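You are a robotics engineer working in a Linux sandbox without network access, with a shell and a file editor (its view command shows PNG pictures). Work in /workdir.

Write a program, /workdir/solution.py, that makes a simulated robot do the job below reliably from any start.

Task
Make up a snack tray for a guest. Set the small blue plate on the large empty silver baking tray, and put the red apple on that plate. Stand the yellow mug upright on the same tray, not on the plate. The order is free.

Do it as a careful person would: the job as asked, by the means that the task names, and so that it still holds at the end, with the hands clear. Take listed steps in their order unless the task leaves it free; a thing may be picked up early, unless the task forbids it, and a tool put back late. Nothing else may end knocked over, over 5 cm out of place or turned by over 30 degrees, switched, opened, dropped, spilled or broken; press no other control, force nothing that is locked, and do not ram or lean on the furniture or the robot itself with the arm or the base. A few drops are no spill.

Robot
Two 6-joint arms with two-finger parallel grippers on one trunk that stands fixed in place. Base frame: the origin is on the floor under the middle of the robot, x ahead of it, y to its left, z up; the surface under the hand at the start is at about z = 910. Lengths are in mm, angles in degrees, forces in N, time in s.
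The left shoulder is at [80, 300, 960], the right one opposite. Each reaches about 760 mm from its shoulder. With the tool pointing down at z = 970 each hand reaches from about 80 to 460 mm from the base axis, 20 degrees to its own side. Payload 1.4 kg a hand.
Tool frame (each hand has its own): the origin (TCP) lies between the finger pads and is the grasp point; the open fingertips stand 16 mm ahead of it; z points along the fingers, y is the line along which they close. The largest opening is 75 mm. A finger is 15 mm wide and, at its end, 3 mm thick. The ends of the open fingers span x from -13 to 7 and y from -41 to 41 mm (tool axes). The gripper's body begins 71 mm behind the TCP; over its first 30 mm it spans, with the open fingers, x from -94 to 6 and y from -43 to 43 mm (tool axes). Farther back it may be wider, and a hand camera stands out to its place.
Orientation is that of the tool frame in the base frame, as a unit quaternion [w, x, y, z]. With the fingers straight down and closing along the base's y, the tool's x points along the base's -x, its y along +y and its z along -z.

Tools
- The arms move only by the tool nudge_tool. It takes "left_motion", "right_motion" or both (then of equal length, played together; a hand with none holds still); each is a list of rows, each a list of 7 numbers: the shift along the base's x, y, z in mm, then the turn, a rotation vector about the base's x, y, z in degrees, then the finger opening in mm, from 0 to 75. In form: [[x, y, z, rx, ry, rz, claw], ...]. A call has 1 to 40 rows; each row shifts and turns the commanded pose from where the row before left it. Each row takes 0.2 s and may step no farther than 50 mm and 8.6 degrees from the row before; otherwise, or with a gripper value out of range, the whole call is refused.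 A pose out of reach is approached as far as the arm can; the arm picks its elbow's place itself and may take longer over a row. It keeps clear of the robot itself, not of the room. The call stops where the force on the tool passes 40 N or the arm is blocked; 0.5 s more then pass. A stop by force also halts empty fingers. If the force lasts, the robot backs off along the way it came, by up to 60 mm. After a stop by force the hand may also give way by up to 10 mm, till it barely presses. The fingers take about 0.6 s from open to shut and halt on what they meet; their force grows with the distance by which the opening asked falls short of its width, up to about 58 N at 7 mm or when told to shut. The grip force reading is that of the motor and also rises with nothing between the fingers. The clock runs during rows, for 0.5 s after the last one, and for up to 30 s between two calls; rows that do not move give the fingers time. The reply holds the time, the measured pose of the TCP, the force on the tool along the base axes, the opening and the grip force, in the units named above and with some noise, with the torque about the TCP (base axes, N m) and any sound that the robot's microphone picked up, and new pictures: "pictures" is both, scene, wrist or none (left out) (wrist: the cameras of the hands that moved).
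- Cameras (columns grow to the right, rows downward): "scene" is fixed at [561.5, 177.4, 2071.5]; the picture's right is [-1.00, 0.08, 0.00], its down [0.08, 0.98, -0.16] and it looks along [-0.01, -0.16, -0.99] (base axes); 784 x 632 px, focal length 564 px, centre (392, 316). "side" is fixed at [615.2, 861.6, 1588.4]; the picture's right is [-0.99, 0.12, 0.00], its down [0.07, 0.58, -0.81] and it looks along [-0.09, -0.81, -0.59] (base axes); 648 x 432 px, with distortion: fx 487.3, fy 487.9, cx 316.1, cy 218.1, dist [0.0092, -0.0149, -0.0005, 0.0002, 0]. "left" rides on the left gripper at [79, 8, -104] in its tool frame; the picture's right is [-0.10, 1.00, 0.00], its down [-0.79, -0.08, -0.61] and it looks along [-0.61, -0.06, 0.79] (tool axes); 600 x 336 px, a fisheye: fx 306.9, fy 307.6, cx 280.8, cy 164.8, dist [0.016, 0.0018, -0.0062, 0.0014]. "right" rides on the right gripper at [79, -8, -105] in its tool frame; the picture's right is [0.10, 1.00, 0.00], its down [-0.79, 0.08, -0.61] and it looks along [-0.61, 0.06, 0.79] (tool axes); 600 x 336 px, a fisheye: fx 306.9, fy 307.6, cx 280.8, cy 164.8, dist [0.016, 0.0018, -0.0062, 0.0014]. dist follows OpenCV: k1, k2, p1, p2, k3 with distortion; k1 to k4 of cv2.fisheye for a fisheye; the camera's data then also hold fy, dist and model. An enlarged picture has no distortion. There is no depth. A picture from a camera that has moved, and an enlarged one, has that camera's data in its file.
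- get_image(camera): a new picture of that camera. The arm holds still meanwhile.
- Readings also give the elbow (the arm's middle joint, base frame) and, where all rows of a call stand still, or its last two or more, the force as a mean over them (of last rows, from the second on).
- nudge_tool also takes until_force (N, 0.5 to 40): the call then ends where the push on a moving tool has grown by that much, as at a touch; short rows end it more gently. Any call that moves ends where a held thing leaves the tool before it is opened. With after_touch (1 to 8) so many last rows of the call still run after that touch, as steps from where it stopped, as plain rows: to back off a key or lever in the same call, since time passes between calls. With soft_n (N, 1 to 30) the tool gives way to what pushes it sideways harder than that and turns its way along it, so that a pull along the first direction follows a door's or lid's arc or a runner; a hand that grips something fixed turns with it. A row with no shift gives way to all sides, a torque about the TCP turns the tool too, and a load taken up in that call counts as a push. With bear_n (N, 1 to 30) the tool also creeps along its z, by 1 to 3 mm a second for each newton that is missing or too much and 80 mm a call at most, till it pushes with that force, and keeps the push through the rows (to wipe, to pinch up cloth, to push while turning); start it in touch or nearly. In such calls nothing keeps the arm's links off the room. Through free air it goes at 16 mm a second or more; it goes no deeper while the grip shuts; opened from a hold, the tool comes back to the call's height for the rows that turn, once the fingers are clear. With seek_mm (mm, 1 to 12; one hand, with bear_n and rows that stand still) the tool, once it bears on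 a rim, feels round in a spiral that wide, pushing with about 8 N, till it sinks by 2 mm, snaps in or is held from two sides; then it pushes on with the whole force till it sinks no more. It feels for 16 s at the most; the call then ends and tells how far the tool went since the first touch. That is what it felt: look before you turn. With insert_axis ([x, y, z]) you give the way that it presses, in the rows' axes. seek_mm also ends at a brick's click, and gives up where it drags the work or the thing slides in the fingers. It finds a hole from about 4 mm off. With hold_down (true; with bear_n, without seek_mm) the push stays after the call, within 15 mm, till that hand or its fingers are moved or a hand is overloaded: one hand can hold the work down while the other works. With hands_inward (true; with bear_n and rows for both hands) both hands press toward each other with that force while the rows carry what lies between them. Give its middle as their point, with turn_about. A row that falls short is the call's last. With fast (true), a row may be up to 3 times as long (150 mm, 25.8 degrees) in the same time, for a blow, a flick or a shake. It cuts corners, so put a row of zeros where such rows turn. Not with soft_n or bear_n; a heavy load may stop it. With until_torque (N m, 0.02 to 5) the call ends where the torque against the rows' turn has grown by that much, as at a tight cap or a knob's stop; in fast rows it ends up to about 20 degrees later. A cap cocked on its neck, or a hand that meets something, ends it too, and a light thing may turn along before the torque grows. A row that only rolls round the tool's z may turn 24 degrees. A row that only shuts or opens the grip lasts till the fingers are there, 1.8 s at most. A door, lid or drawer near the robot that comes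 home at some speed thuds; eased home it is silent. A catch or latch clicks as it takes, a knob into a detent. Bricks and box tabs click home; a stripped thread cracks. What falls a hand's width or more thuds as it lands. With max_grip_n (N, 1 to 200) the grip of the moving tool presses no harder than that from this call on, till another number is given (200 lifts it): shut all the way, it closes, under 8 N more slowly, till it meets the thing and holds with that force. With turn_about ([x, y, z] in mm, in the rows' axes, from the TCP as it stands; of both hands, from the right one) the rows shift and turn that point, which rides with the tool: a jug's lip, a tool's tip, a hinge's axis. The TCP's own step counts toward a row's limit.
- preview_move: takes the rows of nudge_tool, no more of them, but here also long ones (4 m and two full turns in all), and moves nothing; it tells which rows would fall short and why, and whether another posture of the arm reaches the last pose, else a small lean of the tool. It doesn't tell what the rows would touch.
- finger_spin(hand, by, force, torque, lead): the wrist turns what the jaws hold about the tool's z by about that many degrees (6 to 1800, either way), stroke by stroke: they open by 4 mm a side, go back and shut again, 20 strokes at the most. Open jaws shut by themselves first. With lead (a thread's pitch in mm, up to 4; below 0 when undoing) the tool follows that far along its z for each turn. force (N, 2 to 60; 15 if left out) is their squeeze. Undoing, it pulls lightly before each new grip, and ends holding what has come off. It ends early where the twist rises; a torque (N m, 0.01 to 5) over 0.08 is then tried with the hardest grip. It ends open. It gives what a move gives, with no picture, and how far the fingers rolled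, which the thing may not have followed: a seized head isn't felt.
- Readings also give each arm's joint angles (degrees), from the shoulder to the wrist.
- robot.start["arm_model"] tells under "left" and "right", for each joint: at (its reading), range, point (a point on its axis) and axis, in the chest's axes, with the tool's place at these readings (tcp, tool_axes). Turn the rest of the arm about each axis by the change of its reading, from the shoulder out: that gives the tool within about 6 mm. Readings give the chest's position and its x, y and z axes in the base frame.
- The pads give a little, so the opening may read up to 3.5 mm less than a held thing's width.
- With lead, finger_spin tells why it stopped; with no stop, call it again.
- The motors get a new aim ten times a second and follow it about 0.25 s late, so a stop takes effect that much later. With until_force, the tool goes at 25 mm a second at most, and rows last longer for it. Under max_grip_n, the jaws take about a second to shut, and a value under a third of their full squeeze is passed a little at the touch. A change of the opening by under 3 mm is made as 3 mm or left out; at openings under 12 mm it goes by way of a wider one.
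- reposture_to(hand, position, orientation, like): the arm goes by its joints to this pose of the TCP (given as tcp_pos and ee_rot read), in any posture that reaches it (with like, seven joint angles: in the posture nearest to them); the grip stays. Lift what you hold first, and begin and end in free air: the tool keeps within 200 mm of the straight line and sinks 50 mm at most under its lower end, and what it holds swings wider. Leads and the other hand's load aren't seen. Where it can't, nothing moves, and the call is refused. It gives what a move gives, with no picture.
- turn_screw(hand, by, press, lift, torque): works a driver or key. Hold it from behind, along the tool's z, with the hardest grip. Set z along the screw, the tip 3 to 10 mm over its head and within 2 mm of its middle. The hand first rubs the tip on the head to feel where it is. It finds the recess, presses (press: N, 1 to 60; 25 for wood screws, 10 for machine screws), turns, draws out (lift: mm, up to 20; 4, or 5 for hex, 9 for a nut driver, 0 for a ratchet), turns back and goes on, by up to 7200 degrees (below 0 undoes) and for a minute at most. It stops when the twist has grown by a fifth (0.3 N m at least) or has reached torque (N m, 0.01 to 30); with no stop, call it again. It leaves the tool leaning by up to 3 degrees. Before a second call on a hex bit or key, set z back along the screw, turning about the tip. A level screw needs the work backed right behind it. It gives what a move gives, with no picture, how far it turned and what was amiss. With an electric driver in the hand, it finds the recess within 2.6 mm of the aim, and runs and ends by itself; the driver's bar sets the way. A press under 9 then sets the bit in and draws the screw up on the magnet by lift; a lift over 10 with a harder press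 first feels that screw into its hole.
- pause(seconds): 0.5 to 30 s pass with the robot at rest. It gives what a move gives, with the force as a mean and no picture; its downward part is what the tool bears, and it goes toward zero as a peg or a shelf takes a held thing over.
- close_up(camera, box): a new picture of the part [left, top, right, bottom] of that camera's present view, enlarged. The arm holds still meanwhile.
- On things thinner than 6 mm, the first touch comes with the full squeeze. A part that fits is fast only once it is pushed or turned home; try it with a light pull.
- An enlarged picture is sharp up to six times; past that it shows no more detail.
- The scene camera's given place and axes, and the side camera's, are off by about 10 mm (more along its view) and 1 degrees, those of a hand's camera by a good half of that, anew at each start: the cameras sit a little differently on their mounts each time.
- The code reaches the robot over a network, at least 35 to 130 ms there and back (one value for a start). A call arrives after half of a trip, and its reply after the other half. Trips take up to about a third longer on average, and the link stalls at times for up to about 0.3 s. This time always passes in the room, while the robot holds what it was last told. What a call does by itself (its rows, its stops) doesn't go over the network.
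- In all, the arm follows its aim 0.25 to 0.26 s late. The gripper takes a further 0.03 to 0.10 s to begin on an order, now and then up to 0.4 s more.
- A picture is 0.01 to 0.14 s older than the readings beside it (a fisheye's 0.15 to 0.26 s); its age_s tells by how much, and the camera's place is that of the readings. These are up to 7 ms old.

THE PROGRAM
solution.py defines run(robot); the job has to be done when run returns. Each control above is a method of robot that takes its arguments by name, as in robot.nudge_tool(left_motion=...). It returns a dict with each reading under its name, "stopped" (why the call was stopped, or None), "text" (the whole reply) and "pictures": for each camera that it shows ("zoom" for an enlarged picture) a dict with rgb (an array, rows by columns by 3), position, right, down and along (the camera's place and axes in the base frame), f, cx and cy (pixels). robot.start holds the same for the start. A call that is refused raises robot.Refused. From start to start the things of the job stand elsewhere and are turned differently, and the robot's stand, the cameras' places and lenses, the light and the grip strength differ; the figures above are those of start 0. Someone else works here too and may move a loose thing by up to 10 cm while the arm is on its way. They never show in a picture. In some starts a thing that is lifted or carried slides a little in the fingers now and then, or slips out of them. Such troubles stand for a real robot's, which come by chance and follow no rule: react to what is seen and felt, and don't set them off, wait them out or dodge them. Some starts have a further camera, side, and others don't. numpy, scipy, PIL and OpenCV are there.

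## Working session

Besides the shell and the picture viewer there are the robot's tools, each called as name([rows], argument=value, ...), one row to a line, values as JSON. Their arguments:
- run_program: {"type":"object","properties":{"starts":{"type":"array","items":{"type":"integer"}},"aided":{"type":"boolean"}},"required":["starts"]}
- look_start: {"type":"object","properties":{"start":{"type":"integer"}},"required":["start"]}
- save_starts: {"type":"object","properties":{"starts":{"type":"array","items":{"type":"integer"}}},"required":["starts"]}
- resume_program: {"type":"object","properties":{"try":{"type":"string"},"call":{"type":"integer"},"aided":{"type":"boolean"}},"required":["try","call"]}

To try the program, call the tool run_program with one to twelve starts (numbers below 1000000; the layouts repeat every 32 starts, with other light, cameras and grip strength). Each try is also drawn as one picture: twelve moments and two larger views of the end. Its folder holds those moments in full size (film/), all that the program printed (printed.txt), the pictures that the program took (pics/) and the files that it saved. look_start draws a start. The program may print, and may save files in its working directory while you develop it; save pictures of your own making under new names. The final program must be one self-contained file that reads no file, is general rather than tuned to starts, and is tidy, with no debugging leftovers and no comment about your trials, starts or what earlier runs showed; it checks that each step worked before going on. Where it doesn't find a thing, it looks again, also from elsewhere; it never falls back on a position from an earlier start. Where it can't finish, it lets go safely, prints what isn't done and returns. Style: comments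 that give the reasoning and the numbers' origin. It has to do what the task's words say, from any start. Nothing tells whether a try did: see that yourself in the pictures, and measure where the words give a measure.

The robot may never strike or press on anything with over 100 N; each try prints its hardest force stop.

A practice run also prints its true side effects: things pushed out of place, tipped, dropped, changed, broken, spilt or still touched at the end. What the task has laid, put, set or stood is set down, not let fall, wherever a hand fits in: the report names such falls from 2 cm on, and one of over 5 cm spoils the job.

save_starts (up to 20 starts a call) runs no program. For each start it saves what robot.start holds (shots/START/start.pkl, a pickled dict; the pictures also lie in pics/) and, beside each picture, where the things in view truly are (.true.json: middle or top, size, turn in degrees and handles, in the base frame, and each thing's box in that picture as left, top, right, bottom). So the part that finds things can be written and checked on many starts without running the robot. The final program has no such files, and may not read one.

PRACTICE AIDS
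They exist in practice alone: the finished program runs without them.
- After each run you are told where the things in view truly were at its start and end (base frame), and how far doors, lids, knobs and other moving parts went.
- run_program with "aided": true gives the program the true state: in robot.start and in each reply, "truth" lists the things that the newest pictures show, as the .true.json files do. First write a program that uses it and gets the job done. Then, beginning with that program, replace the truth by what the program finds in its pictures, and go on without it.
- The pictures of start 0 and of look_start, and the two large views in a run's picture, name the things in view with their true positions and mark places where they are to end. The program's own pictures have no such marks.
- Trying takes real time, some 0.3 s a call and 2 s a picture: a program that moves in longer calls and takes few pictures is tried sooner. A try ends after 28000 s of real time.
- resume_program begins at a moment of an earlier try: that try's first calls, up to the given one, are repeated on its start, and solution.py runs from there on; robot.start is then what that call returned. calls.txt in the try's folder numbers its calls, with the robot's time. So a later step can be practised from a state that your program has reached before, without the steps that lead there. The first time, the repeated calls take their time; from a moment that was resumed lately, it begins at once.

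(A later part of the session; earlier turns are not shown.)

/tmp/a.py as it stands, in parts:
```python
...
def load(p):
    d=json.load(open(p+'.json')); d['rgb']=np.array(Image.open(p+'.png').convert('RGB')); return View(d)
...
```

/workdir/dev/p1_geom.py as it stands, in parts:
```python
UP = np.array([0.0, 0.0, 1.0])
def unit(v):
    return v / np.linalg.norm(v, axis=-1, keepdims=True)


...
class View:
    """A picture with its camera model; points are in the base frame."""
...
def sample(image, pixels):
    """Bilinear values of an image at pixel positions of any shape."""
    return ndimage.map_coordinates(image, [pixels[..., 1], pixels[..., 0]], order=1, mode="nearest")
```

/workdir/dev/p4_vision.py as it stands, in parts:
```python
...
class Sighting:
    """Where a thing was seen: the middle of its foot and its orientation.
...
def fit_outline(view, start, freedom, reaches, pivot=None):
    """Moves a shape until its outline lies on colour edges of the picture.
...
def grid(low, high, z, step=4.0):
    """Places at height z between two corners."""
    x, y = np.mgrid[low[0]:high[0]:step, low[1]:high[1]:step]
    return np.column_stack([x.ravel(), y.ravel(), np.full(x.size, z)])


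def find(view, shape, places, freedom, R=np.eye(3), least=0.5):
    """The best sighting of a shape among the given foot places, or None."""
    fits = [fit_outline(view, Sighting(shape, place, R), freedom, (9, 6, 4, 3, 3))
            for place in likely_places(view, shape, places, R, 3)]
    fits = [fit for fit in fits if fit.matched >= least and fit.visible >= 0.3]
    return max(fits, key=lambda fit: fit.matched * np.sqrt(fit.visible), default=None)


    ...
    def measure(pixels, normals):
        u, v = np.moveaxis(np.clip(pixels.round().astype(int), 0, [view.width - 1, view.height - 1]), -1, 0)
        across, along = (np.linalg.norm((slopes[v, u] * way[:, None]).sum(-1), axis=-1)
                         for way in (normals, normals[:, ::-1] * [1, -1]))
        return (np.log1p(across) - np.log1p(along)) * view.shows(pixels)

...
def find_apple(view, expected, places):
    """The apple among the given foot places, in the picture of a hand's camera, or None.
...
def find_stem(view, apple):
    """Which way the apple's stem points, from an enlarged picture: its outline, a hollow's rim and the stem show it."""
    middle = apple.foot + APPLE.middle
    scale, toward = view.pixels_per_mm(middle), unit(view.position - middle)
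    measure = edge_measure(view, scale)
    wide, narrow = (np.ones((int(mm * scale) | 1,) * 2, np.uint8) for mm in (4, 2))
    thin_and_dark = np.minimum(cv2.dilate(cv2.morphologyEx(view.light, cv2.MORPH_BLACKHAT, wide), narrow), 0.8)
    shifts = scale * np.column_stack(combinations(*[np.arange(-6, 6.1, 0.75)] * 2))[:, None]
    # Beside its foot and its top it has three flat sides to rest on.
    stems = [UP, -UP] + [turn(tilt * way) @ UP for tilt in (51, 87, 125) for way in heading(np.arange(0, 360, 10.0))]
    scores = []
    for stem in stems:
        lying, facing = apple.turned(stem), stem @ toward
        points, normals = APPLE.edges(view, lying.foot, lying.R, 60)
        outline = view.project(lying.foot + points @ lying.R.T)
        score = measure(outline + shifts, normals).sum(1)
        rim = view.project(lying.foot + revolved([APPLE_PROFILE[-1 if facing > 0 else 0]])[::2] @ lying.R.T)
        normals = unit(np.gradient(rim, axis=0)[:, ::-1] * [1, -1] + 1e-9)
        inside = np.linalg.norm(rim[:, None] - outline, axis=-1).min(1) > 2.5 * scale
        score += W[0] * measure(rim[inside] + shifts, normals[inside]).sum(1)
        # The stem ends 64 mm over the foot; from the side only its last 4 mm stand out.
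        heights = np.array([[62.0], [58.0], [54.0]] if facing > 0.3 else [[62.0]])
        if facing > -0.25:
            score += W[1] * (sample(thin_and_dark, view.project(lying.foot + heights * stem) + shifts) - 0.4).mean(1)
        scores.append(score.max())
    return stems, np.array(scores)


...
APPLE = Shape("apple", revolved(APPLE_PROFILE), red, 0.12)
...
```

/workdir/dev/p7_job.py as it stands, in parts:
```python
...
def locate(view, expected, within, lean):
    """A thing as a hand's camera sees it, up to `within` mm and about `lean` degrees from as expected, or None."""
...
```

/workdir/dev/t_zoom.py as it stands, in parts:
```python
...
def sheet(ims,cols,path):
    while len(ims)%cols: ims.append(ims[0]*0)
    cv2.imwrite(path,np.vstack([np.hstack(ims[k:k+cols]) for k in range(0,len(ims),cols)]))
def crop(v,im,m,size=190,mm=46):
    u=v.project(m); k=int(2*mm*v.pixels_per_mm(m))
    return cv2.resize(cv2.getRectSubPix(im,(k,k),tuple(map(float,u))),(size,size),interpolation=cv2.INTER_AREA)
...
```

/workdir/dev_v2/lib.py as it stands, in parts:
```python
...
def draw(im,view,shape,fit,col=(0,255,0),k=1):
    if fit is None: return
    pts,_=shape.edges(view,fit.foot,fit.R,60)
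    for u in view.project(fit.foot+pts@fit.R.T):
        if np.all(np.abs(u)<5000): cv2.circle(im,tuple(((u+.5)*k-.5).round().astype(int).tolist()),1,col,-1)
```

```bash
cd /workdir && cat dev/p7*.py
```

```text
FLAT = [10, 10, 0, 0, 0, 0]     # freedom of a thing that stands on a known level


def identify(view, shape, table, least=0.5):
    """Finds a thing anywhere on the worktop and stands it on what bears it: worktop, board, tray or plate."""
    places, freedom, from_hand = grid(*AREA, TOP), FLAT, view.model == "fisheye"
    if from_hand:
        # That camera looks low and is some degrees off, so the thing's size has to tell how far away it is.
        # At 600 mm the apple is only 33 pixels wide, and farther things are left to the other hand.
        places, freedom = places[apart(places, view.position) < 600], [15, 15, 15, 0, 0, 0]
    thing = find(view, shape, places, freedom, least=least)
    if thing is None:
        return None
    z = TOP
    round_it = view.project(thing.foot + (shape.radius + 12) * heading(np.arange(0, 360, 15.0)))
    if shape is APPLE and PLATE in table.things and apart(thing.foot, table.things[PLATE].foot) < 60:
        z = table.things[PLATE].foot[2] + PLATE_FLOOR
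    elif table.depth(thing.foot) > 0:
        z += TRAY_FLOOR
    elif is_dark(view, np.median(sample(view.light, round_it))):
        z += BOARD
    if not from_hand:
        thing = fit_outline(view, Sighting(shape, view.on_level(view.project(thing.foot), z), thing.R), FLAT, (4, 3))
    if shape is MUG:
        thing = turned_to_handle(view, thing)
    return thing.shifted((z - thing.foot[2]) * UP)


def locate(view, expected, within, lean):
    """A thing as a hand's camera sees it, up to `within` mm and about `lean` degrees from as expected, or None."""
    shape = expected.shape
    lean = 0 if shape is APPLE else lean        # its outline is too round to show one
    if within <= 30:
        seen = fit_outline(view, expected, [8, 8, 8, lean, lean, 0], (8, 5, 4, 3, 3))
        if seen.matched >= 0.6 and seen.visible >= 0.3:
            return seen
    # An error of some degrees in the arm's readings makes the worktop seem up to 25 mm off its height.
    places = [grid(expected.foot - within, expected.foot + within, expected.foot[2] + dz) for dz in (-24, -12, 0, 12)]
    return find(view, shape, np.concatenate(places), [12, 12, 12, lean, lean, 0], expected.R)


def locate_held(view, held, p, R):
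    """A held thing as the hand's camera sees it, or None: it can only turn about the grip or slide down the pads."""
    down = unit(R[2, 1] * R[:, 1] - UP)
    fits = [fit_outline(view, held.shifted(slide * down), [2, 2, 2, 5, 5, 0], (8, 5, 4, 3, 3), pivot=p)
            for slide in (0, 10, 20)]
    # Glare and the mug's stripes give edges too, so a slide has to fit clearly better, and any fit well.
    best = max(fits, key=lambda fit: fit.matched + 0.15 * (fit is fits[0]))
    return best if best.matched >= 0.75 else None


class Job:
    """Surveys the worktop, and takes one thing after the other to its place until none is missing."""

    def __init__(self, robot):
        self.robot = robot
        self.arms = [Arm(robot, "left"), Arm(robot, "right")]
        self.rises = {}             # by how much each fixed camera stands higher than stated
        self.table = None           # as the scene camera sees it
        self.offsets = []           # every measure so far of where a hand finds a thing, less where that camera does
        self.unmeasured = set(self.arms)    # the arms that have no such measure of their own yet
        self.in_vain = []           # every look of a hand that failed: at which place, and from which direction
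        self.mug_first = False      # whether the mug has to go before the apple

    # ---- Looking

    def overview(self, camera="scene"):
        """A picture of a fixed camera. The tray's known size tells once how high that camera really is."""
        view = View(self.robot.get_image(camera=camera)["pictures"][camera])
        if camera not in self.rises:
            tray = find_tray(view, 6)
            if tray is not None:
                self.rises[camera] = TOP - tray.foot[2]
        view.position[2] += self.rises.get(camera, 0.0)
        return view

    def views(self):
        """Pictures of the worktop from ever more places; swinging an arm also uncovers what it may have hidden."""
        yield self.overview()
        if "side" in self.robot.start["pictures"]:
            yield self.overview("side")
        for arm in self.arms:
            for swing in (0, -30, 60):
                self.park(arm, swing)
                yield self.overview()
                view = arm.look()
                view.position -= arm.offset
                yield view
            self.park(arm)

    def survey(self):
        """Finds the tray and the three things afresh; what one picture doesn't show is sought in the next."""
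        table = None
        for view in self.views():
            tray = None if view.model == "fisheye" else find_tray(view)
            if table is None and tray is not None:
                table, first = Table(tray, {}), view
            elif tray is not None:
                view.position += table.tray.foot - tray.foot        # the cameras are to agree on the tray
            if table is None:
                continue
            for shape in (PLATE, MUG, APPLE):
                if shape not in table.things:
                    # The later pictures are slanted and show more of the room, so they have to fit better,
                    # though from the side the mug's stripes and handle break a third of its outline.
                    thing = identify(view, shape, table, 0.5 if view is first else 0.58 if shape is MUG else 0.7)
                    if thing is not None:
                        table.things[shape] = thing
            if len(table.things) == 3:
                break
        if table is None:
            raise Trouble("the tray is not to be seen")
        self.table = Table(table.tray, table.things, find_clutter(first, table.things))
        for arm in self.arms:
            self.park(arm)

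    def refresh(self, held=None):
        """Notes what has been moved, with an arm in the way: what is hidden is taken to stand where it stood."""
        view, table = self.overview(), self.table
        tray = find_tray(view)

        def better(new, old):
            return new.matched > fit_outline(view, old, [2, 2, 0, 0, 0, 0.5], (4,)).matched + 0.15

        # A hidden part shifts a fit by a few millimetres, so only more than 12 count as a move; 100 is the most.
        if tray is not None:
            rim = tray.foot + TRAY.surface @ tray.R.T
            if table.depth(rim).min() < -12 and better(tray, table.tray):
                table.tray = tray
        for shape, old in table.without(held).things.items():
            thing = identify(view, shape, table)
            if thing is not None and 12 < apart(thing.foot, old.foot) < 120 and better(thing, old):
                table.things[shape] = thing
        return view

    def seen_by(self, arm):
        """The worktop in the terms of this arm's readings."""
        return self.table.shifted(arm.offset)

    def agrees(self, arm, seen):
        """Takes a hand's sighting as the measure of that arm's offset, unless the thing may have been moved unseen.

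        Most of an offset is the scene camera's error, so it is alike for both arms and all places to some 20 mm.
        One that is unlike all earlier ones is believed only when a second attempt gives it again.
        """
        offset = seen.foot - self.table.things[seen.shape].foot
        believed = not self.offsets or apart(np.array(self.offsets), offset).min() < 30
        self.offsets.append(offset)
        if believed:
            self.measured(arm, offset)
        return believed

    def measured(self, arm, offset):
        """Sets an arm's offset. Its level part also serves the other arm, until that has measured its own."""
        self.unmeasured.discard(arm)
        for other in self.unmeasured:
            other.offset = offset * [1, 1, 0]
        arm.offset = offset

    def lose_sight(self, arm, shape):
        """Ends an attempt after a failed look. If the thing hasn't been moved, the next one comes from elsewhere."""
        middle = self.table.things[shape].foot + shape.middle
        self.in_vain.append((middle, unit(arm.p + arm.R @ CAMERA - arm.offset - middle)))
        raise Trouble(f"the {shape.name} is not seen where it was")

    def missing(self):
        """The things that are not yet where they belong; each must be clear of any rim by a few millimetres."""
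        if self.table is None:
            return [PLATE, APPLE, MUG]
        plate, apple, mug = (self.table.things.get(shape) for shape in (PLATE, APPLE, MUG))
        done = {
            PLATE: plate is not None and self.table.depth(plate.foot) > PLATE.radius + 7,
            APPLE: apple is not None and plate is not None and apart(apple.foot, plate.foot) < 45,
            # The mug is only recognised by its round, open mouth, so one that is found stands upright.
            MUG: mug is not None and self.table.depth(mug.foot) > MUG.radius + TRAY_WALL - 3
            and (plate is None or apart(mug.foot, plate.foot) > PLATE.radius + MUG.radius + 2),
        }
        return [shape for shape, ok in done.items() if not ok]

    # ---- Planning

    def arms_for(self, shape):
        """Both arms, the one nearer to the thing first."""
        return sorted(self.arms, key=lambda arm: apart(arm.linkage.foot, self.table.things[shape].foot))

    def spots(self, arm, shape, table):
        """Places for a thing, and their costs. The plate's has to suit the arm that brings the other two."""
        others = [other for other in (APPLE, MUG) if other in self.table.things]
        if shape is PLATE and others:
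            arm = self.arms_for(others[0])[0]
        return spots_for(shape, table, arm.linkage.foot, self.mug_first)

    def plan(self, arm, thing, table):
        """The grasp that is best for taking a thing and setting it down, and the cost of both."""
        others = table.without(thing.shape)
        spots = self.spots(arm, thing.shape, others)
        foot = self.table.things[thing.shape].foot
        in_vain = [direction for place, direction in self.in_vain if apart(place, foot) < 12]
        best = (None, np.inf)
        for grasp in grasps(arm, thing, table, in_vain):
            if grasp.cost < best[1]:
                cost = grasp.cost + placing(arm, Load(thing, *grasp.pose(thing)), *spots, others)[1]
                best = min(best, (grasp, cost), key=lambda option: option[1])
        return best

    def next_thing(self, todo):
        """The plate comes first, then the apple, unless the mug is in the way of the arm that takes or carries it."""
        self.mug_first = False
        if APPLE in todo and MUG in todo:
            arm = self.arms_for(APPLE)[0]
            table = self.seen_by(arm)
            apple, goal = table.things[APPLE], table.tray if PLATE in todo else table.things[PLATE]
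            table = table.without(APPLE)
            grasp = grasps(arm, apple, table.without(MUG))[0]
            p, R = grasp.pose(apple)
            swing = bearing(goal.foot - arm.linkage.foot) - bearing(apple.foot - arm.linkage.foot)
            path = (line(grasp.pose(apple, LOOKS[APPLE][0]), (p, R), 20)
                    + line((p + 25 * UP, R), (p + goal.foot - apple.foot + 25 * UP, turn(swing * UP) @ R), 20))
            hindered, free = (clearance(arm, *stacked(path), OPEN, t) for t in (table, table.without(MUG)))
            self.mug_first = bool(np.any(hindered < np.minimum(free, 20)))
        return PLATE if PLATE in todo else MUG if self.mug_first else todo[0]

    def choose_arm(self, shape):
        """The arm on the thing's side, or the other one if that is much better placed; and its grasp."""
        options = []
        for arm in self.arms_for(shape):
            table = self.seen_by(arm)
            options.append((arm, *self.plan(arm, table.things[shape], table)))
            if options[-1][2] < 4:      # from about 4 on, some margin is wholly used up
                break
        return min(options, key=lambda option: option[2])[:2]

    # ---- Moving

    def park(self, arm, swing=30):
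        """Folds an arm back behind the worktop's edge, swung outward, with its camera facing the worktop."""
        goal = arm.linkage.pose([swing * arm.sign, -35, 112, 70, 0, 0])
        if np.linalg.norm(arm.p - goal[0]) > 25:
            arm.follow(route(arm, goal, self.seen_by(arm)) if self.table else arm.by_joints(arm.pose, goal, 45))

    def prepare(self):
        """Parks both arms, and on the way finds out where their cameras sit."""
        for arm in self.arms:
            # A hand may begin below the worktop's edge: it goes straight up, to over the mug's height.
            arm.follow(line(arm.pose, (np.append(arm.p[:2], max(arm.p[2], TOP + 105)), arm.R), 35))
            views = [View(self.robot.start["pictures"][arm.side]), arm.picture()]
            for swing in (30, 0, -20):      # the dark fingers need a light background in some of the pictures
                self.park(arm, swing)
                views.append(arm.picture())
                if arm.calibrate(views) > 0.4:
                    break
            self.park(arm)

    def approach(self, arm, shape, grasp):
        """Brings the hand before a thing; returns where its camera sees it."""
        table = self.seen_by(arm)
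        arm.opening = OPENINGS[shape]
        p, R = grasp.pose(table.things[shape], LOOKS[shape][0])
        arm.follow(route(arm, at_level(arm, (p, R), p[2] + 20), table))     # higher: the arm's error isn't known yet
        self.refresh()
        expected = self.seen_by(arm).things[shape]
        # A thing that lies across the tray's rim leans by up to 14 degrees.
        seen = locate(arm.look(), expected, 70, 8 if abs(table.depth(expected.foot)) < shape.radius else 2.5)
        if seen is None or not self.agrees(arm, seen):
            self.lose_sight(arm, shape)
        return seen

    def line_up(self, arm, seen):
        """Plans the grasp anew for a thing as the hand sees it, and goes to where that grasp begins."""
        table = self.seen_by(arm)
        grasp = self.plan(arm, seen, table)[0]
        arm.follow(route(arm, arm.linkage.nearest(*grasp.pose(seen, LOOKS[seen.shape][0])), table))
        return grasp

    def pick(self, arm, shape, grasp):
        """Takes a thing and lifts it a little; returns how it lies in the hand."""
        seen = self.approach(arm, shape, grasp)
        grasp = self.line_up(arm, seen)
        for back in LOOKS[shape]:
            arm.settle(*grasp.pose(seen, back), within=4 if back > 60 else 1.5)
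            last, seen = seen, locate(arm.look(), seen, 24, 2.5)
            if seen is None or apart(seen.foot, last.foot) > 18:      # twice what two looks differ by
                self.lose_sight(arm, shape)
            # The first look may be 10 mm off, which at full stretch can call for another grasp.
            if back == LOOKS[shape][0] and arm.linkage.solve(*grasp.pose(seen))[1] < 4:
                grasp = self.line_up(arm, seen)
            if arm.linkage.solve(*grasp.pose(seen))[1] < -4:    # so far short, the fingers would only push it away
                raise Trouble(f"the {shape.name} is out of reach")
        self.agrees(arm, seen)
        arm.settle(*grasp.pose(seen, LOOKS[shape][-1]))
        arm.settle(*grasp.pose(seen), step=12, tries=2)
        load = Load(seen, *arm.pose)
        # Crockery is held off its middle and needs the full grip; 30 N is twenty times the apple's weight.
        arm.grip(0.0, max_grip_n=30 if shape is APPLE else 200)
        if not self.holds(arm, shape):
            raise Trouble(f"the {shape.name} was missed")
        arm.relax()
        arm.settle(arm.p + 25 * UP, arm.R, within=4, step=15, tries=4)
        return self.check_load(arm, load)

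    def holds(self, arm, shape):
        """Whether the thing is in the fingers. Where its loss ends a move, they haven't yet had the time to shut."""
        lost = "left the tool" in (arm.reply["stopped"] or "")
        return arm.opening == 0 and not lost and HELD_WIDTHS[shape][0] < arm.width < HELD_WIDTHS[shape][1]

    def check_load(self, arm, load):
        """Makes sure that the load is still held; returns how it lies now.

        The fingers hide too much of the apple to tell, but it is round and can only lie between them.
        """
        seen = None if load.shape is APPLE else locate_held(arm.look(), load.at(*arm.pose), *arm.pose)
        if not self.holds(arm, load.shape):
            raise Trouble(f"the {load.shape.name} has slipped out")
        return load if seen is None else Load(seen, *arm.pose)

    def take_bearings(self, arm, load):
        """Near the tray, notes what has been moved, and measures the arm's offset there if the load is in sight."""
        held = load.at(*arm.pose)
        foot = held.foot - arm.offset
        # The hand hides much of the load; a third of its outline still places it to 5 mm.
        seen = find(self.refresh(load.shape), load.shape, grid(foot - 70, foot + 70, foot[2]), FLAT, held.R, 0.35)
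        if seen is not None and (seen.matched > 0.5 or apart(seen.foot, foot) < 25):
            self.measured(arm, held.foot - seen.foot)
            self.offsets.append(arm.offset)

    def deliver(self, arm, load):
        """Carries a load to its place, choosing that anew after every look, and sets it down."""
        goal, arrived = None, False
        for _ in range(12):
            table = self.seen_by(arm).without(load.shape)
            goal = placing(arm, load, *self.spots(arm, load.shape, table), table, goal)[0]
            if arrived and apart(arm.p, goal[0]) < 25 and np.linalg.norm(turn_between(arm.R, goal[1])) < 12:
                break
            path, arrived = stretch(arm, load, goal, table)
            arm.follow(path)
            load = self.check_load(arm, load)
            if apart(arm.p, goal[0]) < 1.2 * STRETCH:
                self.take_bearings(arm, load)
        else:
            raise Trouble(f"the {load.shape.name} can't be brought to its place")
        arm.settle(*at_level(arm, goal, arm.p[2]), within=3)
        arm.settle(*at_level(arm, goal, goal[0][2] + 22), within=3)
        self.lower(arm, *goal)
        self.table.things[load.shape] = load.at(*arm.pose).shifted(-arm.offset)
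        self.let_go(arm, load.shape)

    def lower(self, arm, p, R):
        """Goes down in steps of 6 mm until the load stands; p: where that is expected.

        The force readings are too rough for these light things, but the soft arm stays behind its command when
        they touch. Friction alone can hold it for two steps, so well above p it takes four to be sure.
        """
        heights, stalled = [arm.p[2]], 0
        while stalled < (2 if arm.p[2] < p[2] + 14 else 4):
            if len(heights) > 30:
                raise Trouble("nothing was felt under the load")
            arm.follow([at_level(arm, (p, R), heights[0] - 6 * len(heights))], learn=False)
            stalled = stalled + 1 if heights[-1] - arm.p[2] < 1.8 else 0
            heights.append(arm.p[2])
        arm.relax()

    def let_go(self, arm, shape):
        """Opens the hand and draws it back."""
        arm.grip(OPENINGS[shape])
        way = way_out(shape, arm.R)
        if shape is PLATE:      # flatter at first, so that the lower finger doesn't lift the rim
            arm.follow(line(arm.pose, (arm.p + 24 * unit(way * [1, 1, 0.75]), arm.R), 10))
        arm.follow(line(arm.pose, (arm.p + 60 * way, arm.R), 15))

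    def recover(self, arm, shape):
        """After a trouble, sets down what the hand may still hold and takes the arm out of the way."""
        for step in (lambda: self.holds(arm, shape) and self.lower(arm, arm.p - 60 * UP, arm.R),
                     lambda: self.let_go(arm, shape), lambda: self.park(arm)):
            try:
                step()
            except Trouble as trouble:
                print("While backing off:", trouble)

    def work(self):
        """Goes on until nothing is missing, or nothing more can be done about it."""
        self.prepare()
        attempts = {PLATE: 0, APPLE: 0, MUG: 0}
        # Crockery that has slipped out may lean on a rim, which doesn't show from above, so it is set down anew
        # wherever it lies. The apple rolls to rest by itself.
        dropped = set()
        while True:
            self.survey()
            if not self.missing():      # it has to last: an apple that is still rolling shows in a second look
                self.robot.pause(seconds=2)
                self.survey()
            missing = self.missing()
            # Seven attempts allow for a thing being moved, missed and dropped; the apple needs the plate in place.
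            todo = [shape for shape, count in attempts.items()
                    if (shape in missing or shape in dropped) and shape in self.table.things and count < 7]
            if APPLE in todo and PLATE in missing and PLATE not in todo:
                todo.remove(APPLE)
            if not todo:
                return
            shape = self.next_thing(todo)
            attempts[shape] += 1
            if shape is PLATE and APPLE not in missing:     # the apple rides along, so it is no obstacle
                del self.table.things[APPLE]
                self.mug_first = False
            arm, grasp = self.choose_arm(shape)
            try:
                self.deliver(arm, self.pick(arm, shape, grasp))
                dropped.discard(shape)
                self.park(arm)
            except Trouble as trouble:
                print("Looking again:", trouble)
                if shape is not APPLE and arm.opening == 0 and not self.holds(arm, shape):
                    dropped.add(shape)
                self.recover(arm, shape)


def run(robot):
    """Does the job and prints how it stands at the end."""
    job = Job(robot)
    try:
        job.work()
    except Trouble as trouble:      # only comes from looking and parking, with empty hands
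        print("Giving up:", trouble)
    places = {PLATE: "the plate is not on the tray", APPLE: "the apple is not on the plate",
              MUG: "the mug does not stand on the tray"}
    missing = [places[shape] for shape in job.missing()]
    print("Not done: " + "; ".join(missing) + "." if missing else "The snack tray is made up.")
```

```bash
cd /workdir && cat dev/x_dev.py dev/x_tumble.py dev/x_drop.py dev/t_stem.py dev/summ.py; cat /tmp/fit.py | head -80
```

```text
# ---- development hooks ----
import pickle, time as _time
np.set_printoptions(precision=1, suppress=True, linewidth=170)
LF=open('log.txt','w'); LOG=[]; NV=[0]; TRUTH={}; NOW=[0]
def log(*a): print(f'{NOW[0]:.0f}',*a,file=LF,flush=True)
NAMES={'plate':'small plate','mug':'mug','apple':'eating apple','tray':'baking tray'}
def tr(shape):
    t=TRUTH.get(NAMES[shape.name])
    return '' if not t else f"T{np.array(t['centre'])-(18*heading(t['yaw']) if shape is MUG else 0)} tilt{t['tilt']} yaw{t['yaw']:.0f}"
def snap(view,tag,*fits):
    im=view.rgb[...,::-1].copy()
    for fit in fits:
        if fit is None: continue
        pts,_=fit.shape.edges(view,fit.foot,fit.R,50)
        if fit.shape is MUG: pts=np.concatenate([pts,[(r,0,h) for r,h in HANDLE]])
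        for u in view.project(fit.foot+pts@fit.R.T):
            if np.all(np.abs(u)<5000): cv2.circle(im,tuple(u.round().astype(int).tolist()),1,(0,255,0),-1)
    cv2.imwrite(f'v{NV[0]:02d}_{tag}.jpg',im); NV[0]+=1
def wrapm(cls,name,after=None,before=None):
    old=getattr(cls,name)
    def new(*a,**k):
        if before: before(*a,**k)
        r=old(*a,**k)
        if after: after(r,*a,**k)
        return r
    setattr(cls,name,new)
def _rd(r,arm,reply):
    NOW[0]=reply['time_s']
    for t in reply.get('truth',[]): TRUTH[t['name']]=t
    extra=[l for l in reply['text'].split('\n') if any(w in l for w in ('sound','stopped','reach','heard'))and not l.startswith('truth')]
    if extra: log('   TEXT',extra)
wrapm(Arm,'_read',_rd)
wrapm(Arm,'calibrate',lambda r,a,v: log('cal',a.side,round(r,2),a.mount[0]))
LAST={}
def _look(v,a): LAST['arm']=a
wrapm(Arm,'look',_look)
def _scene(v,job,camera='scene'):
    LAST['scene']=v
    if camera!='scene': log('SIDE VIEW')
wrapm(Job,'overview',_scene)
_locate,_locate_held=locate,locate_held
def locate(v,exp,*a): return _logged(_locate,v,exp,*a)
def locate_held(v,exp,*a): return _logged(_locate_held,v,exp,*a)
def _logged(f,v,exp,*a):
    r=f(v,exp,*a); arm=LAST['arm']; snap(v,exp.shape.name,r)
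    LOG.append(dict(n=NV[0]-1,shape=exp.shape.name,pic=arm.reply['pictures'][arm.side],position=v.position,axes=v.axes,hidden=v.hidden.copy(),p=arm.p,R=arm.R,width=arm.width,opening=arm.opening,foot=exp.foot,footR=exp.R,args=a,truth=dict(TRUTH),res=None if r is None else (r.foot,r.R,r.matched,r.visible)))
    if r is None: log(f' v{NV[0]-1} locate',exp.shape.name,'NONE',tr(exp.shape))
    else: log(f' v{NV[0]-1} locate',exp.shape.name,r.foot,'d',r.foot-exp.foot,'up',r.R[:2,2]*57.3,f'm{r.matched:.2f} v{r.visible:.2f}','tool',arm.R.T@(r.foot+r.R@r.shape.middle-arm.p),f'w{arm.width}',tr(exp.shape))
    return r
def desc(t): return ' '.join([f'tray {t.tray.foot} {bearing(t.tray.R[:,0]):.0f} m{t.tray.matched:.2f}',*[f'| {s.name} {x.foot} m{x.matched:.2f}'+(f' h{bearing(x.R[:,0]):.0f}' if s is MUG else '') for s,x in t.things.items()]])
def _sv(r,job,*a,**k):
    t=job.table; snap(LAST['scene'],'scene',t.tray,*t.things.values())
    log(f'v{NV[0]-1} SURVEY',desc(t),'clutter',len(t.clutter))
wrapm(Job,'survey',_sv)
def _rf(r,job,*a):
    if desc(job.table)!=LAST['desc']:
        snap(r,'refresh',job.table.tray,*job.table.things.values()); log(f'v{NV[0]-1} CHANGED',desc(job.table))
wrapm(Job,'refresh',_rf,lambda job,*a: LAST.update(desc=desc(job.table)))
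wrapm(Job,'agrees',lambda r,job,arm,seen: log('   offset',arm.offset,'' if r else 'DISAGREES'))
wrapm(Job,'take_bearings',lambda r,job,arm,*a: log('   bearings',arm.offset))
def tiltof(R): return np.degrees(np.arccos(-R[2,2])).round()
wrapm(Job,'plan',lambda g,job,arm,th,*a: log('PLAN',arm.side,th.shape.name,'mug_first',job.mug_first,'cost',round(g[0].cost,2),round(g[1],2),'tilt',tiltof(g[0].R),'yaw',round(bearing(g[0].R[:,2])),'y',g[0].R[:,1]))
wrapm(Arm,'settle',lambda r,a,p,R,**k: np.linalg.norm(a.p-p)>3.5 and log('   settle',p,'err',a.p-p,turn_between(R,a.R),'sag',a.sag))
wrapm(Arm,'grip',lambda r,a,o,**k: log('   grip',o,a.width,a.reply[a.side+'_finger_force'],a.p))
DOWN=[]
def _fol(r,a,poses,learn=True):
    if not learn: DOWN.append(round(float(a.p[2]),1))
    elif len(poses)>6: log('   move',len(poses),'to',poses[-1][0],'tilt',tiltof(a.R),'err',a.p-poses[-1][0],'zmax',max(x[0][2] for x in poses).round())
wrapm(Arm,'follow',_fol)
wrapm(Job,'lower',lambda r,*a: (log('     down',DOWN),DOWN.clear()),lambda job,arm,p,R: log('  LOWER to',p,'tilt',tiltof(R),'yaw',round(bearing(R[:,2]))))
_init=Trouble.__init__
def _ti(self,*a): _init(self,*a); log('TROUBLE',*a)
Trouble.__init__=_ti
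_run=run
def run(robot):
    try: _run(robot)
    finally: pickle.dump(LOG,open('log.pkl','wb'))
wrapm(Job,'recover',lambda r,job,arm,shape: log('recovered',tr(shape)),lambda job,arm,shape: log('recover at',arm.p,arm.width,tr(shape)))
_Load=Load.__init__
def _li(self,thing,p,R):
    _Load(self,thing,p,R)
    if thing.shape is APPLE: log('   apple in tool',self.foot+self.axes@APPLE.middle) if LAST.get('picking') and not LAST.get('planning') else None
Load.__init__=_li
wrapm(Job,'pick',lambda *a: LAST.update(picking=False),lambda *a: LAST.update(picking=True))
wrapm(Job,'plan',lambda *a: LAST.update(planning=False),lambda *a: LAST.update(planning=True))

# ---- tumble test: gathers close-ups of the apple in many orientations ----
ZOOMS=[]
def _zoom(r,job):
    a=job.table.things.get(APPLE)
    if a is None: return
    v=LAST['scene']; m=a.foot+APPLE.middle; u=v.project(m); k=55*v.pixels_per_mm(m)
    rep=job.robot.close_up(camera='scene',box=[int(u[0]-k),int(u[1]-k),int(u[0]+k),int(u[1]+k)])
    t=[x for x in rep.get('truth',[]) if x['name']=='eating apple']
    ZOOMS.append(dict(pic=rep['pictures']['zoom'],rise=job.rises.get('scene',0),foot=a.foot,truth=t[0] if t else TRUTH.get('eating apple')))
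    pickle.dump(ZOOMS,open('zooms.pkl','wb')); log('ZOOM',len(ZOOMS)-1,ZOOMS[-1]['truth'] and ZOOMS[-1]['truth']['tilt'])
wrapm(Job,'survey',_zoom)
_missing=Job.missing
Job.missing=lambda job: [s for s in _missing(job) if s is PLATE]+[APPLE]
_deliver=Job.deliver
def deliver(job,arm,load):
    if load.shape is not APPLE: return _deliver(job,arm,load)
    rng=np.random.default_rng(int(job.robot.start['pictures']['scene']['rgb'].sum())+len(ZOOMS))
    if len(ZOOMS)>3:
        for _ in range(4):
            table=job.seen_by(arm).without(APPLE)
            goal=placing(arm,load,*job.spots(arm,APPLE,table),table)[0]
            path,last=stretch(arm,load,goal,table); arm.follow(path)
            if last: break
    table=job.seen_by(arm).without(APPLE)
    z=max(arm.p[2],table.floor+62)
    for _ in range(200):
        R=turn(rng.uniform(35,70)*heading(rng.uniform(0,360)))@arm.R; p=np.append(arm.p[:2],z)
        if arm.linkage.solve(p,R)[1]>3 and clearance(arm,p[None],R[None],75,table)[0]>15: break
    else: p,R=arm.pose
    arm.follow(line(arm.pose,(p,R),15)); arm.grip(75.0); raise Trouble('tumbled')
Job.deliver=deliver

# ---- drop test ----
_deliver=Job.deliver
DROPPED=set()
def deliver(job,arm,load):
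    rng=np.random.default_rng(int(job.robot.start['pictures']['scene']['rgb'].sum())+len(DROPPED))
    old=arm.follow
    if load.shape not in DROPPED:
        DROPPED.add(load.shape); depth=rng.uniform(-60,60); log('DROP planned',load.shape.name,round(depth))
        def follow(poses,learn=True):
            t=job.seen_by(arm)
            ks=[k for k,q in enumerate(poses) if t.depth(load.at(*q).foot)>depth]
            if not ks: return old(poses,learn)
            del arm.follow
            old(poses[:ks[0]+1]); arm.grip(min(75,arm.width+14)); arm.grip(0.0)
            log('DROPPED',load.shape.name,arm.p,arm.width); raise Trouble('dropped')
        arm.follow=follow
    return _deliver(job,arm,load)
Job.deliver=deliver
exec(open('/workdir/dev/t_zoom.py').read().split(chr(10)+"if __name__")[0])
Z=zooms(sys.argv[1])
for W in eval(sys.argv[2]):
    out=[]; up=[]
    for n,v,z in Z:
        stems,sc=find_stem(v,Sighting(APPLE,z['foot'],np.eye(3))); stems=np.array(stems); k=sc.argmax()
        t=angle_between(UP,stems[k]); o=sc[angle_between(stems,stems[k])>32].max(); tt=z['truth']['tilt']
        out.append((tt,n,(sc[k]-o)*(1 if abs(t-tt)<8 else -1),sc[k],sc[k]-sc[0]))
    print(W)
    for tt in (0,51,87,125,180):
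        r=[o for o in out if abs(o[0]-tt)<12]
        if r: print(' ',tt,len(r),'margins',np.sort([o[2] for o in r])[:6],'score',round(min(o[3] for o in r)),'over upright',round(min(o[4] for o in r)),[o[1] for o in r if o[2]<0])
import sys,glob,re,pickle,numpy as np
for d in sorted(glob.glob(f'/workdir/runs/{sys.argv[1]}_start*'),key=lambda d:int(d.split('start')[-1])):
    L=open(d+'/log.txt').read().split('\n'); print('==',d.split('/')[-1],'t',L[-2].split()[0],'order',''.join(dict.fromkeys(l.split()[3][0] for l in L if ' PLAN ' in l)),'widths',[l.split()[3] for l in L if 'grip 0.0' in l],'surveys',sum('SURVEY' in l for l in L))
    for l in L:
        if any(w in l for w in ('TROUBLE','TEXT','CHANGED','DISAGREES','NONE','SIDE')): print('   ',l[:200])
    try: LOG=pickle.load(open(d+'/log.pkl','rb'))
    except Exception: continue
    last=None
    for e in LOG:
        if e['opening']==0 and e['res'] is not None:
            t=e['R'].T@(e['res'][0]-e['p']); up=e['R'].T@e['res'][1][:,2]
            if last is not None and last[0]==e['shape'] and (np.linalg.norm(t-last[1])>7 or np.linalg.norm(up-last[2])>.09): print('    slide',e['shape'],'v',e['n'],(e['R']@(t-last[1])).round(),round(57*np.linalg.norm(up-last[2])))
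            last=(e['shape'],t,up)
        elif e['opening']>0: last=None
exec(open('/workdir/dev/t_zoom.py').read().split(chr(10)+"if __name__")[0])
OLD=APPLE
APPLE = Shape("apple", revolved([(10.5, 0), (21.5, 4.7), (30.7, 20.4), (33, 35.4), (27.8, 52.3), (18, 59.6)]), red, 0.12)
P=dict(f=1,wc2=0,k=3,s=0.10,wc=0.2,sig=0.6,wd=0.1,wr=1.5,wt=1.0)
for a in sys.argv[1:]:
    if '=' in a: P[a.split('=')[0]]=float(a.split('=')[1])
def slopes(view,blur):
    logs=np.dstack([view.light,P['wr']*view.red,0.6*P['wr']*view.warm])
    fine=cv2.GaussianBlur(logs,(0,0),blur)-cv2.GaussianBlur(logs,(0,0),P['k']*blur)
    return np.stack(np.gradient(fine,axis=(1,0)),-1)*blur*4
def at(image,px):
    return image[np.clip(px[...,1].round().astype(int),0,image.shape[0]-1),np.clip(px[...,0].round().astype(int),0,image.shape[1]-1)]
def score(view,G,col,middles,R):
    m0=middles.mean(0); scale=view.pixels_per_mm(m0)
    pts,nrm=APPLE.edges(view,m0-R@APPLE.middle,R,60)
    px=view.project(middles[:,None]+(pts-APPLE.middle)@R.T)
    g=at(G,px); across=np.linalg.norm((g*nrm[:,None]).sum(-1),axis=-1); along=np.linalg.norm((g*(nrm[:,::-1]*[1,-1])[:,None]).sum(-1),axis=-1)
    f=[np.tanh,np.log1p,np.sqrt,lambda x:x/(1+x)][int(P['f'])]; edge=f(across/P['s'])-P['wt']*f(along/P['s'])
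    step=np.clip((at(col,px-4*scale*nrm)-at(col,px+4*scale*nrm))/0.25,-1,1)
    shown=view.shows(px)
    n=np.maximum(shown.sum(1),30)
    return (edge*shown).sum(1)/n,(step*shown).sum(1)/n
def fit(view,foot,R,within):
    m=foot+APPLE.middle; scale=view.pixels_per_mm(m); col=red(view)
    G=slopes(view,max(1,P['sig']*scale))
    places=[grid(foot-within,foot+within,foot[2]+dz) for dz in (-24,-12,0,12)]
    starts=likely_places(view,OLD,np.concatenate(places),np.eye(3),2)
    best=None
    for s in starts:
        c=s+APPLE.middle; d=unit(c-view.position); c=view.position+d*np.linalg.norm(m-view.position)
        a=unit(np.cross(d,UP)); axes=np.array([a,np.cross(d,a),d])
        for lat,ln,dep,dn in ((9,13,min(within,40)+6,13),(1.5,7,6,9)):
            ms=c+np.column_stack(combinations(*[np.linspace(-lat,lat,ln)]*2,np.linspace(-dep,dep,dn)))@axes
            e,st=score(view,G,col,ms,R); sc=e+(P['wc'] if lat>5 else P['wc2'])*st-P['wd']*(np.linalg.norm(ms-m,axis=1)/(within+10))**2
            k=sc.argmax(); c=ms[k]
        if best is None or sc[k]>best[0]: best=(sc[k],c,e[k],st[k])
    return best
D=pickle.load(open('/tmp/apple_looks.pkl','rb'))
def view_of(d):
    v=View(d['pic']); v.position,v.axes,v.hidden=d['position'],d['axes'],d['hidden']; return v
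def one(k):
    d=D[k]; return fit(view_of(d),d['foot'],d['R'],max(d['args'][0],40 if d['tilt']>10 else 0))
if __name__=='__main__':
    import multiprocessing as mp
    t0=time.time()
    with mp.Pool(2) as Pl: out=Pl.map(one,range(len(D)))
    pickle.dump(out,open('/tmp/out.pkl','wb'))
    # consistency within an attempt: error against truth, less the attempt's median
    groups=[]; BAD=[]
    for k,d in enumerate(D):
        if d['args'][0]>30 or not groups or D[groups[-1][0]]['run']!=d['run']: groups.append([])
        groups[-1].append(k)
    for tipped in (0,1):
        for name,get in (('old',lambda k: None if D[k]['res'] is None else D[k]['res'][0]+APPLE.middle),('new',lambda k: out[k] and out[k][1])):
            dev=[];none=0;bad=[]
            for g in groups:
                if (D[g[0]]['tilt']>10)!=tipped or len(g)<2: continue
                es=[get(k)-D[k]['truth'] for k in g if get(k) is not None]; none+=len(g)-len(es)
                ds=[np.linalg.norm(a-b) for a,b in zip(es,es[1:])]; dev+=ds
                if ds and max(ds)>8: bad.append(g); BAD+=g*(name=='new')
            (name=='new' or 'old' in sys.argv) and print(tipped,name,len(dev),'none',none,np.percentile(dev,[50,75,90,97,100]),len(bad))
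    print('edge',np.percentile([o[2] for o in out if o],[0,1,5,25,50]).round(2).tolist(),'step',np.percentile([o[3] for o in out if o],[0,1,5,25,50]).round(2).tolist())
    ims=[]
    for k in [k for k in BAD if out[k]][:40]:
        d=D[k]; v=view_of(d); im=v.rgb[...,::-1].copy(); draw(im,v,APPLE,Sighting(APPLE,out[k][1]-d['R']@APPLE.middle,d['R']))
        a=crop(v,im,out[k][1],150,55); cv2.putText(a,f"{d['name']} {out[k][2]:.2f}",(2,12),0,0.4,(0,255,255),1); cv2.putText(a,str((out[k][1]-d['truth']).round().astype(int)),(2,145),0,0.4,(0,255,255),1); ims.append(a)
    sheet(ims,10,'view/a.png')
```

```bash
cd /workdir && cp /tmp/apple_looks.pkl dev/apple_looks.pkl && python3 - <<'EOF'
s=open('dev/p4_vision.py').read()
s=s.replace("score += W[0] * measure(","score += measure(")
s=s.replace("score += W[1] * (sample(","score += 20 * (sample(")
s=s.replace("""    return stems, np.array(scores)
""","""    # The true way scores 75 or more, and 20 more than the upright if it lies; a poorer picture isn't acted on.
    return stems[np.argmax(scores)] if max(scores) > max(60, scores[0] + 10) else UP
""")
open('dev/p4_vision.py','w').write(s)
EOF
cat dev/t_zoom.py | head -40; cat dev/lib.py
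cat > dev/t_apple2.py <<'EOF'
exec(open('/workdir/dev/t_zoom.py').read().split(chr(10)+"if __name__")[0])
D=pickle.load(open('/workdir/dev/apple_looks.pkl','rb'))
def view_of(d):
    v=View(d['pic']); v.position,v.axes,v.hidden=d['position'],d['axes'],d['hidden']; return v
def one(k):
    d=D[k]; t0=time.process_time()
    r=locate(view_of(d),Sighting(APPLE,d['foot'],np.eye(3),stem=d['R'][:,2]),*d['args'])
    return None if r is None else (r.matched,r.foot+APPLE.middle,time.process_time()-t0)
if __name__=='__main__':
    import multiprocessing as mp
    with mp.Pool(2) as Pl: out=Pl.map(one,range(len(D)))
    pickle.dump(out,open('/tmp/out.pkl','wb'))
    groups=[]; BAD=[]
    for k,d in enumerate(D):
        if d['args'][0]>30 or not groups or D[groups[-1][0]]['run']!=d['run']: groups.append([])
        groups[-1].append(k)
    for tipped in (0,1):
        for name,get in (('old',lambda k: None if D[k]['res'] is None else D[k]['res'][0]+APPLE.middle),('new',lambda k: out[k] and out[k][1])):
            dev=[];none=0;bad=[]
            for g in groups:
                if (D[g[0]]['tilt']>10)!=tipped or len(g)<2: continue
                es=[get(k)-D[k]['truth'] for k in g if get(k) is not None]; none+=len(g)-len(es)
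                ds=[np.linalg.norm(a-b) for a,b in zip(es,es[1:])]; dev+=ds
                if ds and max(ds)>8: bad.append(g); BAD+=g*(name=='new')
            print(tipped,name,len(dev),'none',none,np.percentile(dev,[50,75,90,97,100]),len(bad))
    print('score',np.percentile([o[0] for o in out if o],[0,1,5,25,50]).round(2).tolist(),'none',[D[k]['name'] for k,o in enumerate(out) if not o],'time',np.percentile([o[2] for o in out if o],[50,100]))
    # bias against the old fit, along the line of sight and up, by look number
    for pos in range(4):
        b=[]
        for g in groups:
            if len(g)==4 and D[g[0]]['tilt']<10 and out[g[pos]] and D[g[pos]]['res'] is not None:
                d=D[g[pos]]; e=out[g[pos]][1]-d['res'][0]-APPLE.middle; s=unit(out[g[pos]][1]-d['position']); b.append([e@s,*(d['R'].T@e if 0 else e)])
        print(pos,len(b),'new-old along,x,y,z',np.median(b,0),np.std(b,0))
    ims=[]
    for k in [k for k in BAD if out[k]][:40]:
        d=D[k]; v=view_of(d); im=v.rgb[...,::-1].copy(); draw(im,v,APPLE,Sighting(APPLE,out[k][1]-d['R']@APPLE.middle,d['R']))
        a=crop(v,im,out[k][1],150,55); cv2.putText(a,f"{d['name']} {out[k][0]:.2f}",(2,12),0,0.4,(0,255,255),1); cv2.putText(a,str((out[k][1]-d['truth']).round().astype(int)),(2,145),0,0.4,(0,255,255),1); ims.append(a)
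    sheet(ims,10,'view/a.png')
EOF
python3 - <<'EOF'
s=open('/workdir/dev/p7_job.py').read()
old=s[s.index('    shape = expected.shape\n    lean = 0 if'):s.index('def locate_held')]
new='''    # An error of some degrees in the arm's readings makes the worktop seem up to 25 mm off its height.
    places = np.concatenate([grid(expected.foot - within, expected.foot + within, expected.foot[2] + dz)
                             for dz in (-24, -12, 0, 12)])
    if expected.shape is APPLE:
        return find_apple(view, expected, places)
    if within <= 30:
        seen = fit_outline(view, expected, [8, 8, 8, lean, lean, 0], (8, 5, 4, 3, 3))
        if seen.matched >= 0.6 and seen.visible >= 0.3:
            return seen
    return find(view, expected.shape, places, [12, 12, 12, lean, lean, 0], expected.R)


'''
open('/workdir/dev/p7_job.py','w').write(s.replace(old,new))
EOF
time python3 dev/t_apple2.py
```

```text
import glob
exec(open('/workdir/dev/lib.py').read())
def zooms(pat='runs/039_*'):
    out=[]
    for d in sorted(glob.glob(pat)):
        last=None
        for k,z in enumerate(pickle.load(open(d+'/zooms.pkl','rb'))):
            key=(z['truth']['centre'],z['truth']['tilt'],z['truth']['yaw'])
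            if key==last: continue
            last=key; v=View(z['pic']); v.position[2]+=z['rise']; out.append((f'{d[14:]}.{k}',v,z))
    return out
def sheet(ims,cols,path):
    while len(ims)%cols: ims.append(ims[0]*0)
    cv2.imwrite(path,np.vstack([np.hstack(ims[k:k+cols]) for k in range(0,len(ims),cols)]))
def crop(v,im,m,size=190,mm=46):
    u=v.project(m); k=int(2*mm*v.pixels_per_mm(m))
    return cv2.resize(cv2.getRectSubPix(im,(k,k),tuple(map(float,u))),(size,size),interpolation=cv2.INTER_AREA)
if __name__=='__main__':
    ims=[]
    for n,v,z in zooms():
        m=z['foot']+APPLE.middle; im=crop(v,v.rgb[...,::-1].copy(),m)
        off=np.degrees(np.arccos(unit(v.position-m)[2]))
        cv2.putText(im,f"{n} t{z['truth']['tilt']} o{off:.0f}",(2,12),0,0.45,(0,255,255),1); ims.append(im)
    sheet(ims,8,'view/a.png')
import os,pickle,sys,json,time
exec(''.join(open('/workdir/dev/'+f).read() for f in sorted(os.listdir('/workdir/dev')) if f.startswith('p') and f[1].isdigit() and f.endswith('.py')))
sys.path.insert(0,'/workdir/dev')
from mont import mont
np.set_printoptions(precision=1, suppress=True, linewidth=170)
def draw(im,view,shape,fit,col=(0,255,0),k=1):
    if fit is None: return
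    pts,_=shape.edges(view,fit.foot,fit.R,60)
    for u in view.project(fit.foot+pts@fit.R.T):
        if np.all(np.abs(u)<5000): cv2.circle(im,tuple(((u+.5)*k-.5).round().astype(int).tolist()),1,col,-1)
0 old 151 none 0 [ 2.5  3.6  4.4  6.2 10.3] 1
0 new 150 none 1 [ 2.9  4.2  5.4  8.4 12.2] 6
1 old 80 none 5 [ 5.2 11.7 24.2 35.1 54.8] 21
1 new 81 none 4 [ 2.9  4.2  5.8 10.4 40.3] 4
score [0.66, 0.79, 0.82, 0.92, 1.01] none ['039_12v38', '039_23v41', '039_46v32', '039_46v34', '034_361v12'] time [0.2 0.2]
0 48 new-old along,x,y,z [-2.2 -2.4  0.3 -1.3] [3.  2.7 1.2 1.3]
1 48 new-old along,x,y,z [-0.8 -1.3  0.2 -1.8] [3.1 2.6 1.1 1.5]
2 48 new-old along,x,y,z [-0.1 -0.5  0.1 -2.4] [2.3 1.9 1.1 1.1]
3 48 new-old along,x,y,z [-0.4 -0.6 -0.  -2.4] [2.2 2.1 0.9 1. ]
real	0m28.790s
user	0m52.454s
sys	0m3.266s
```

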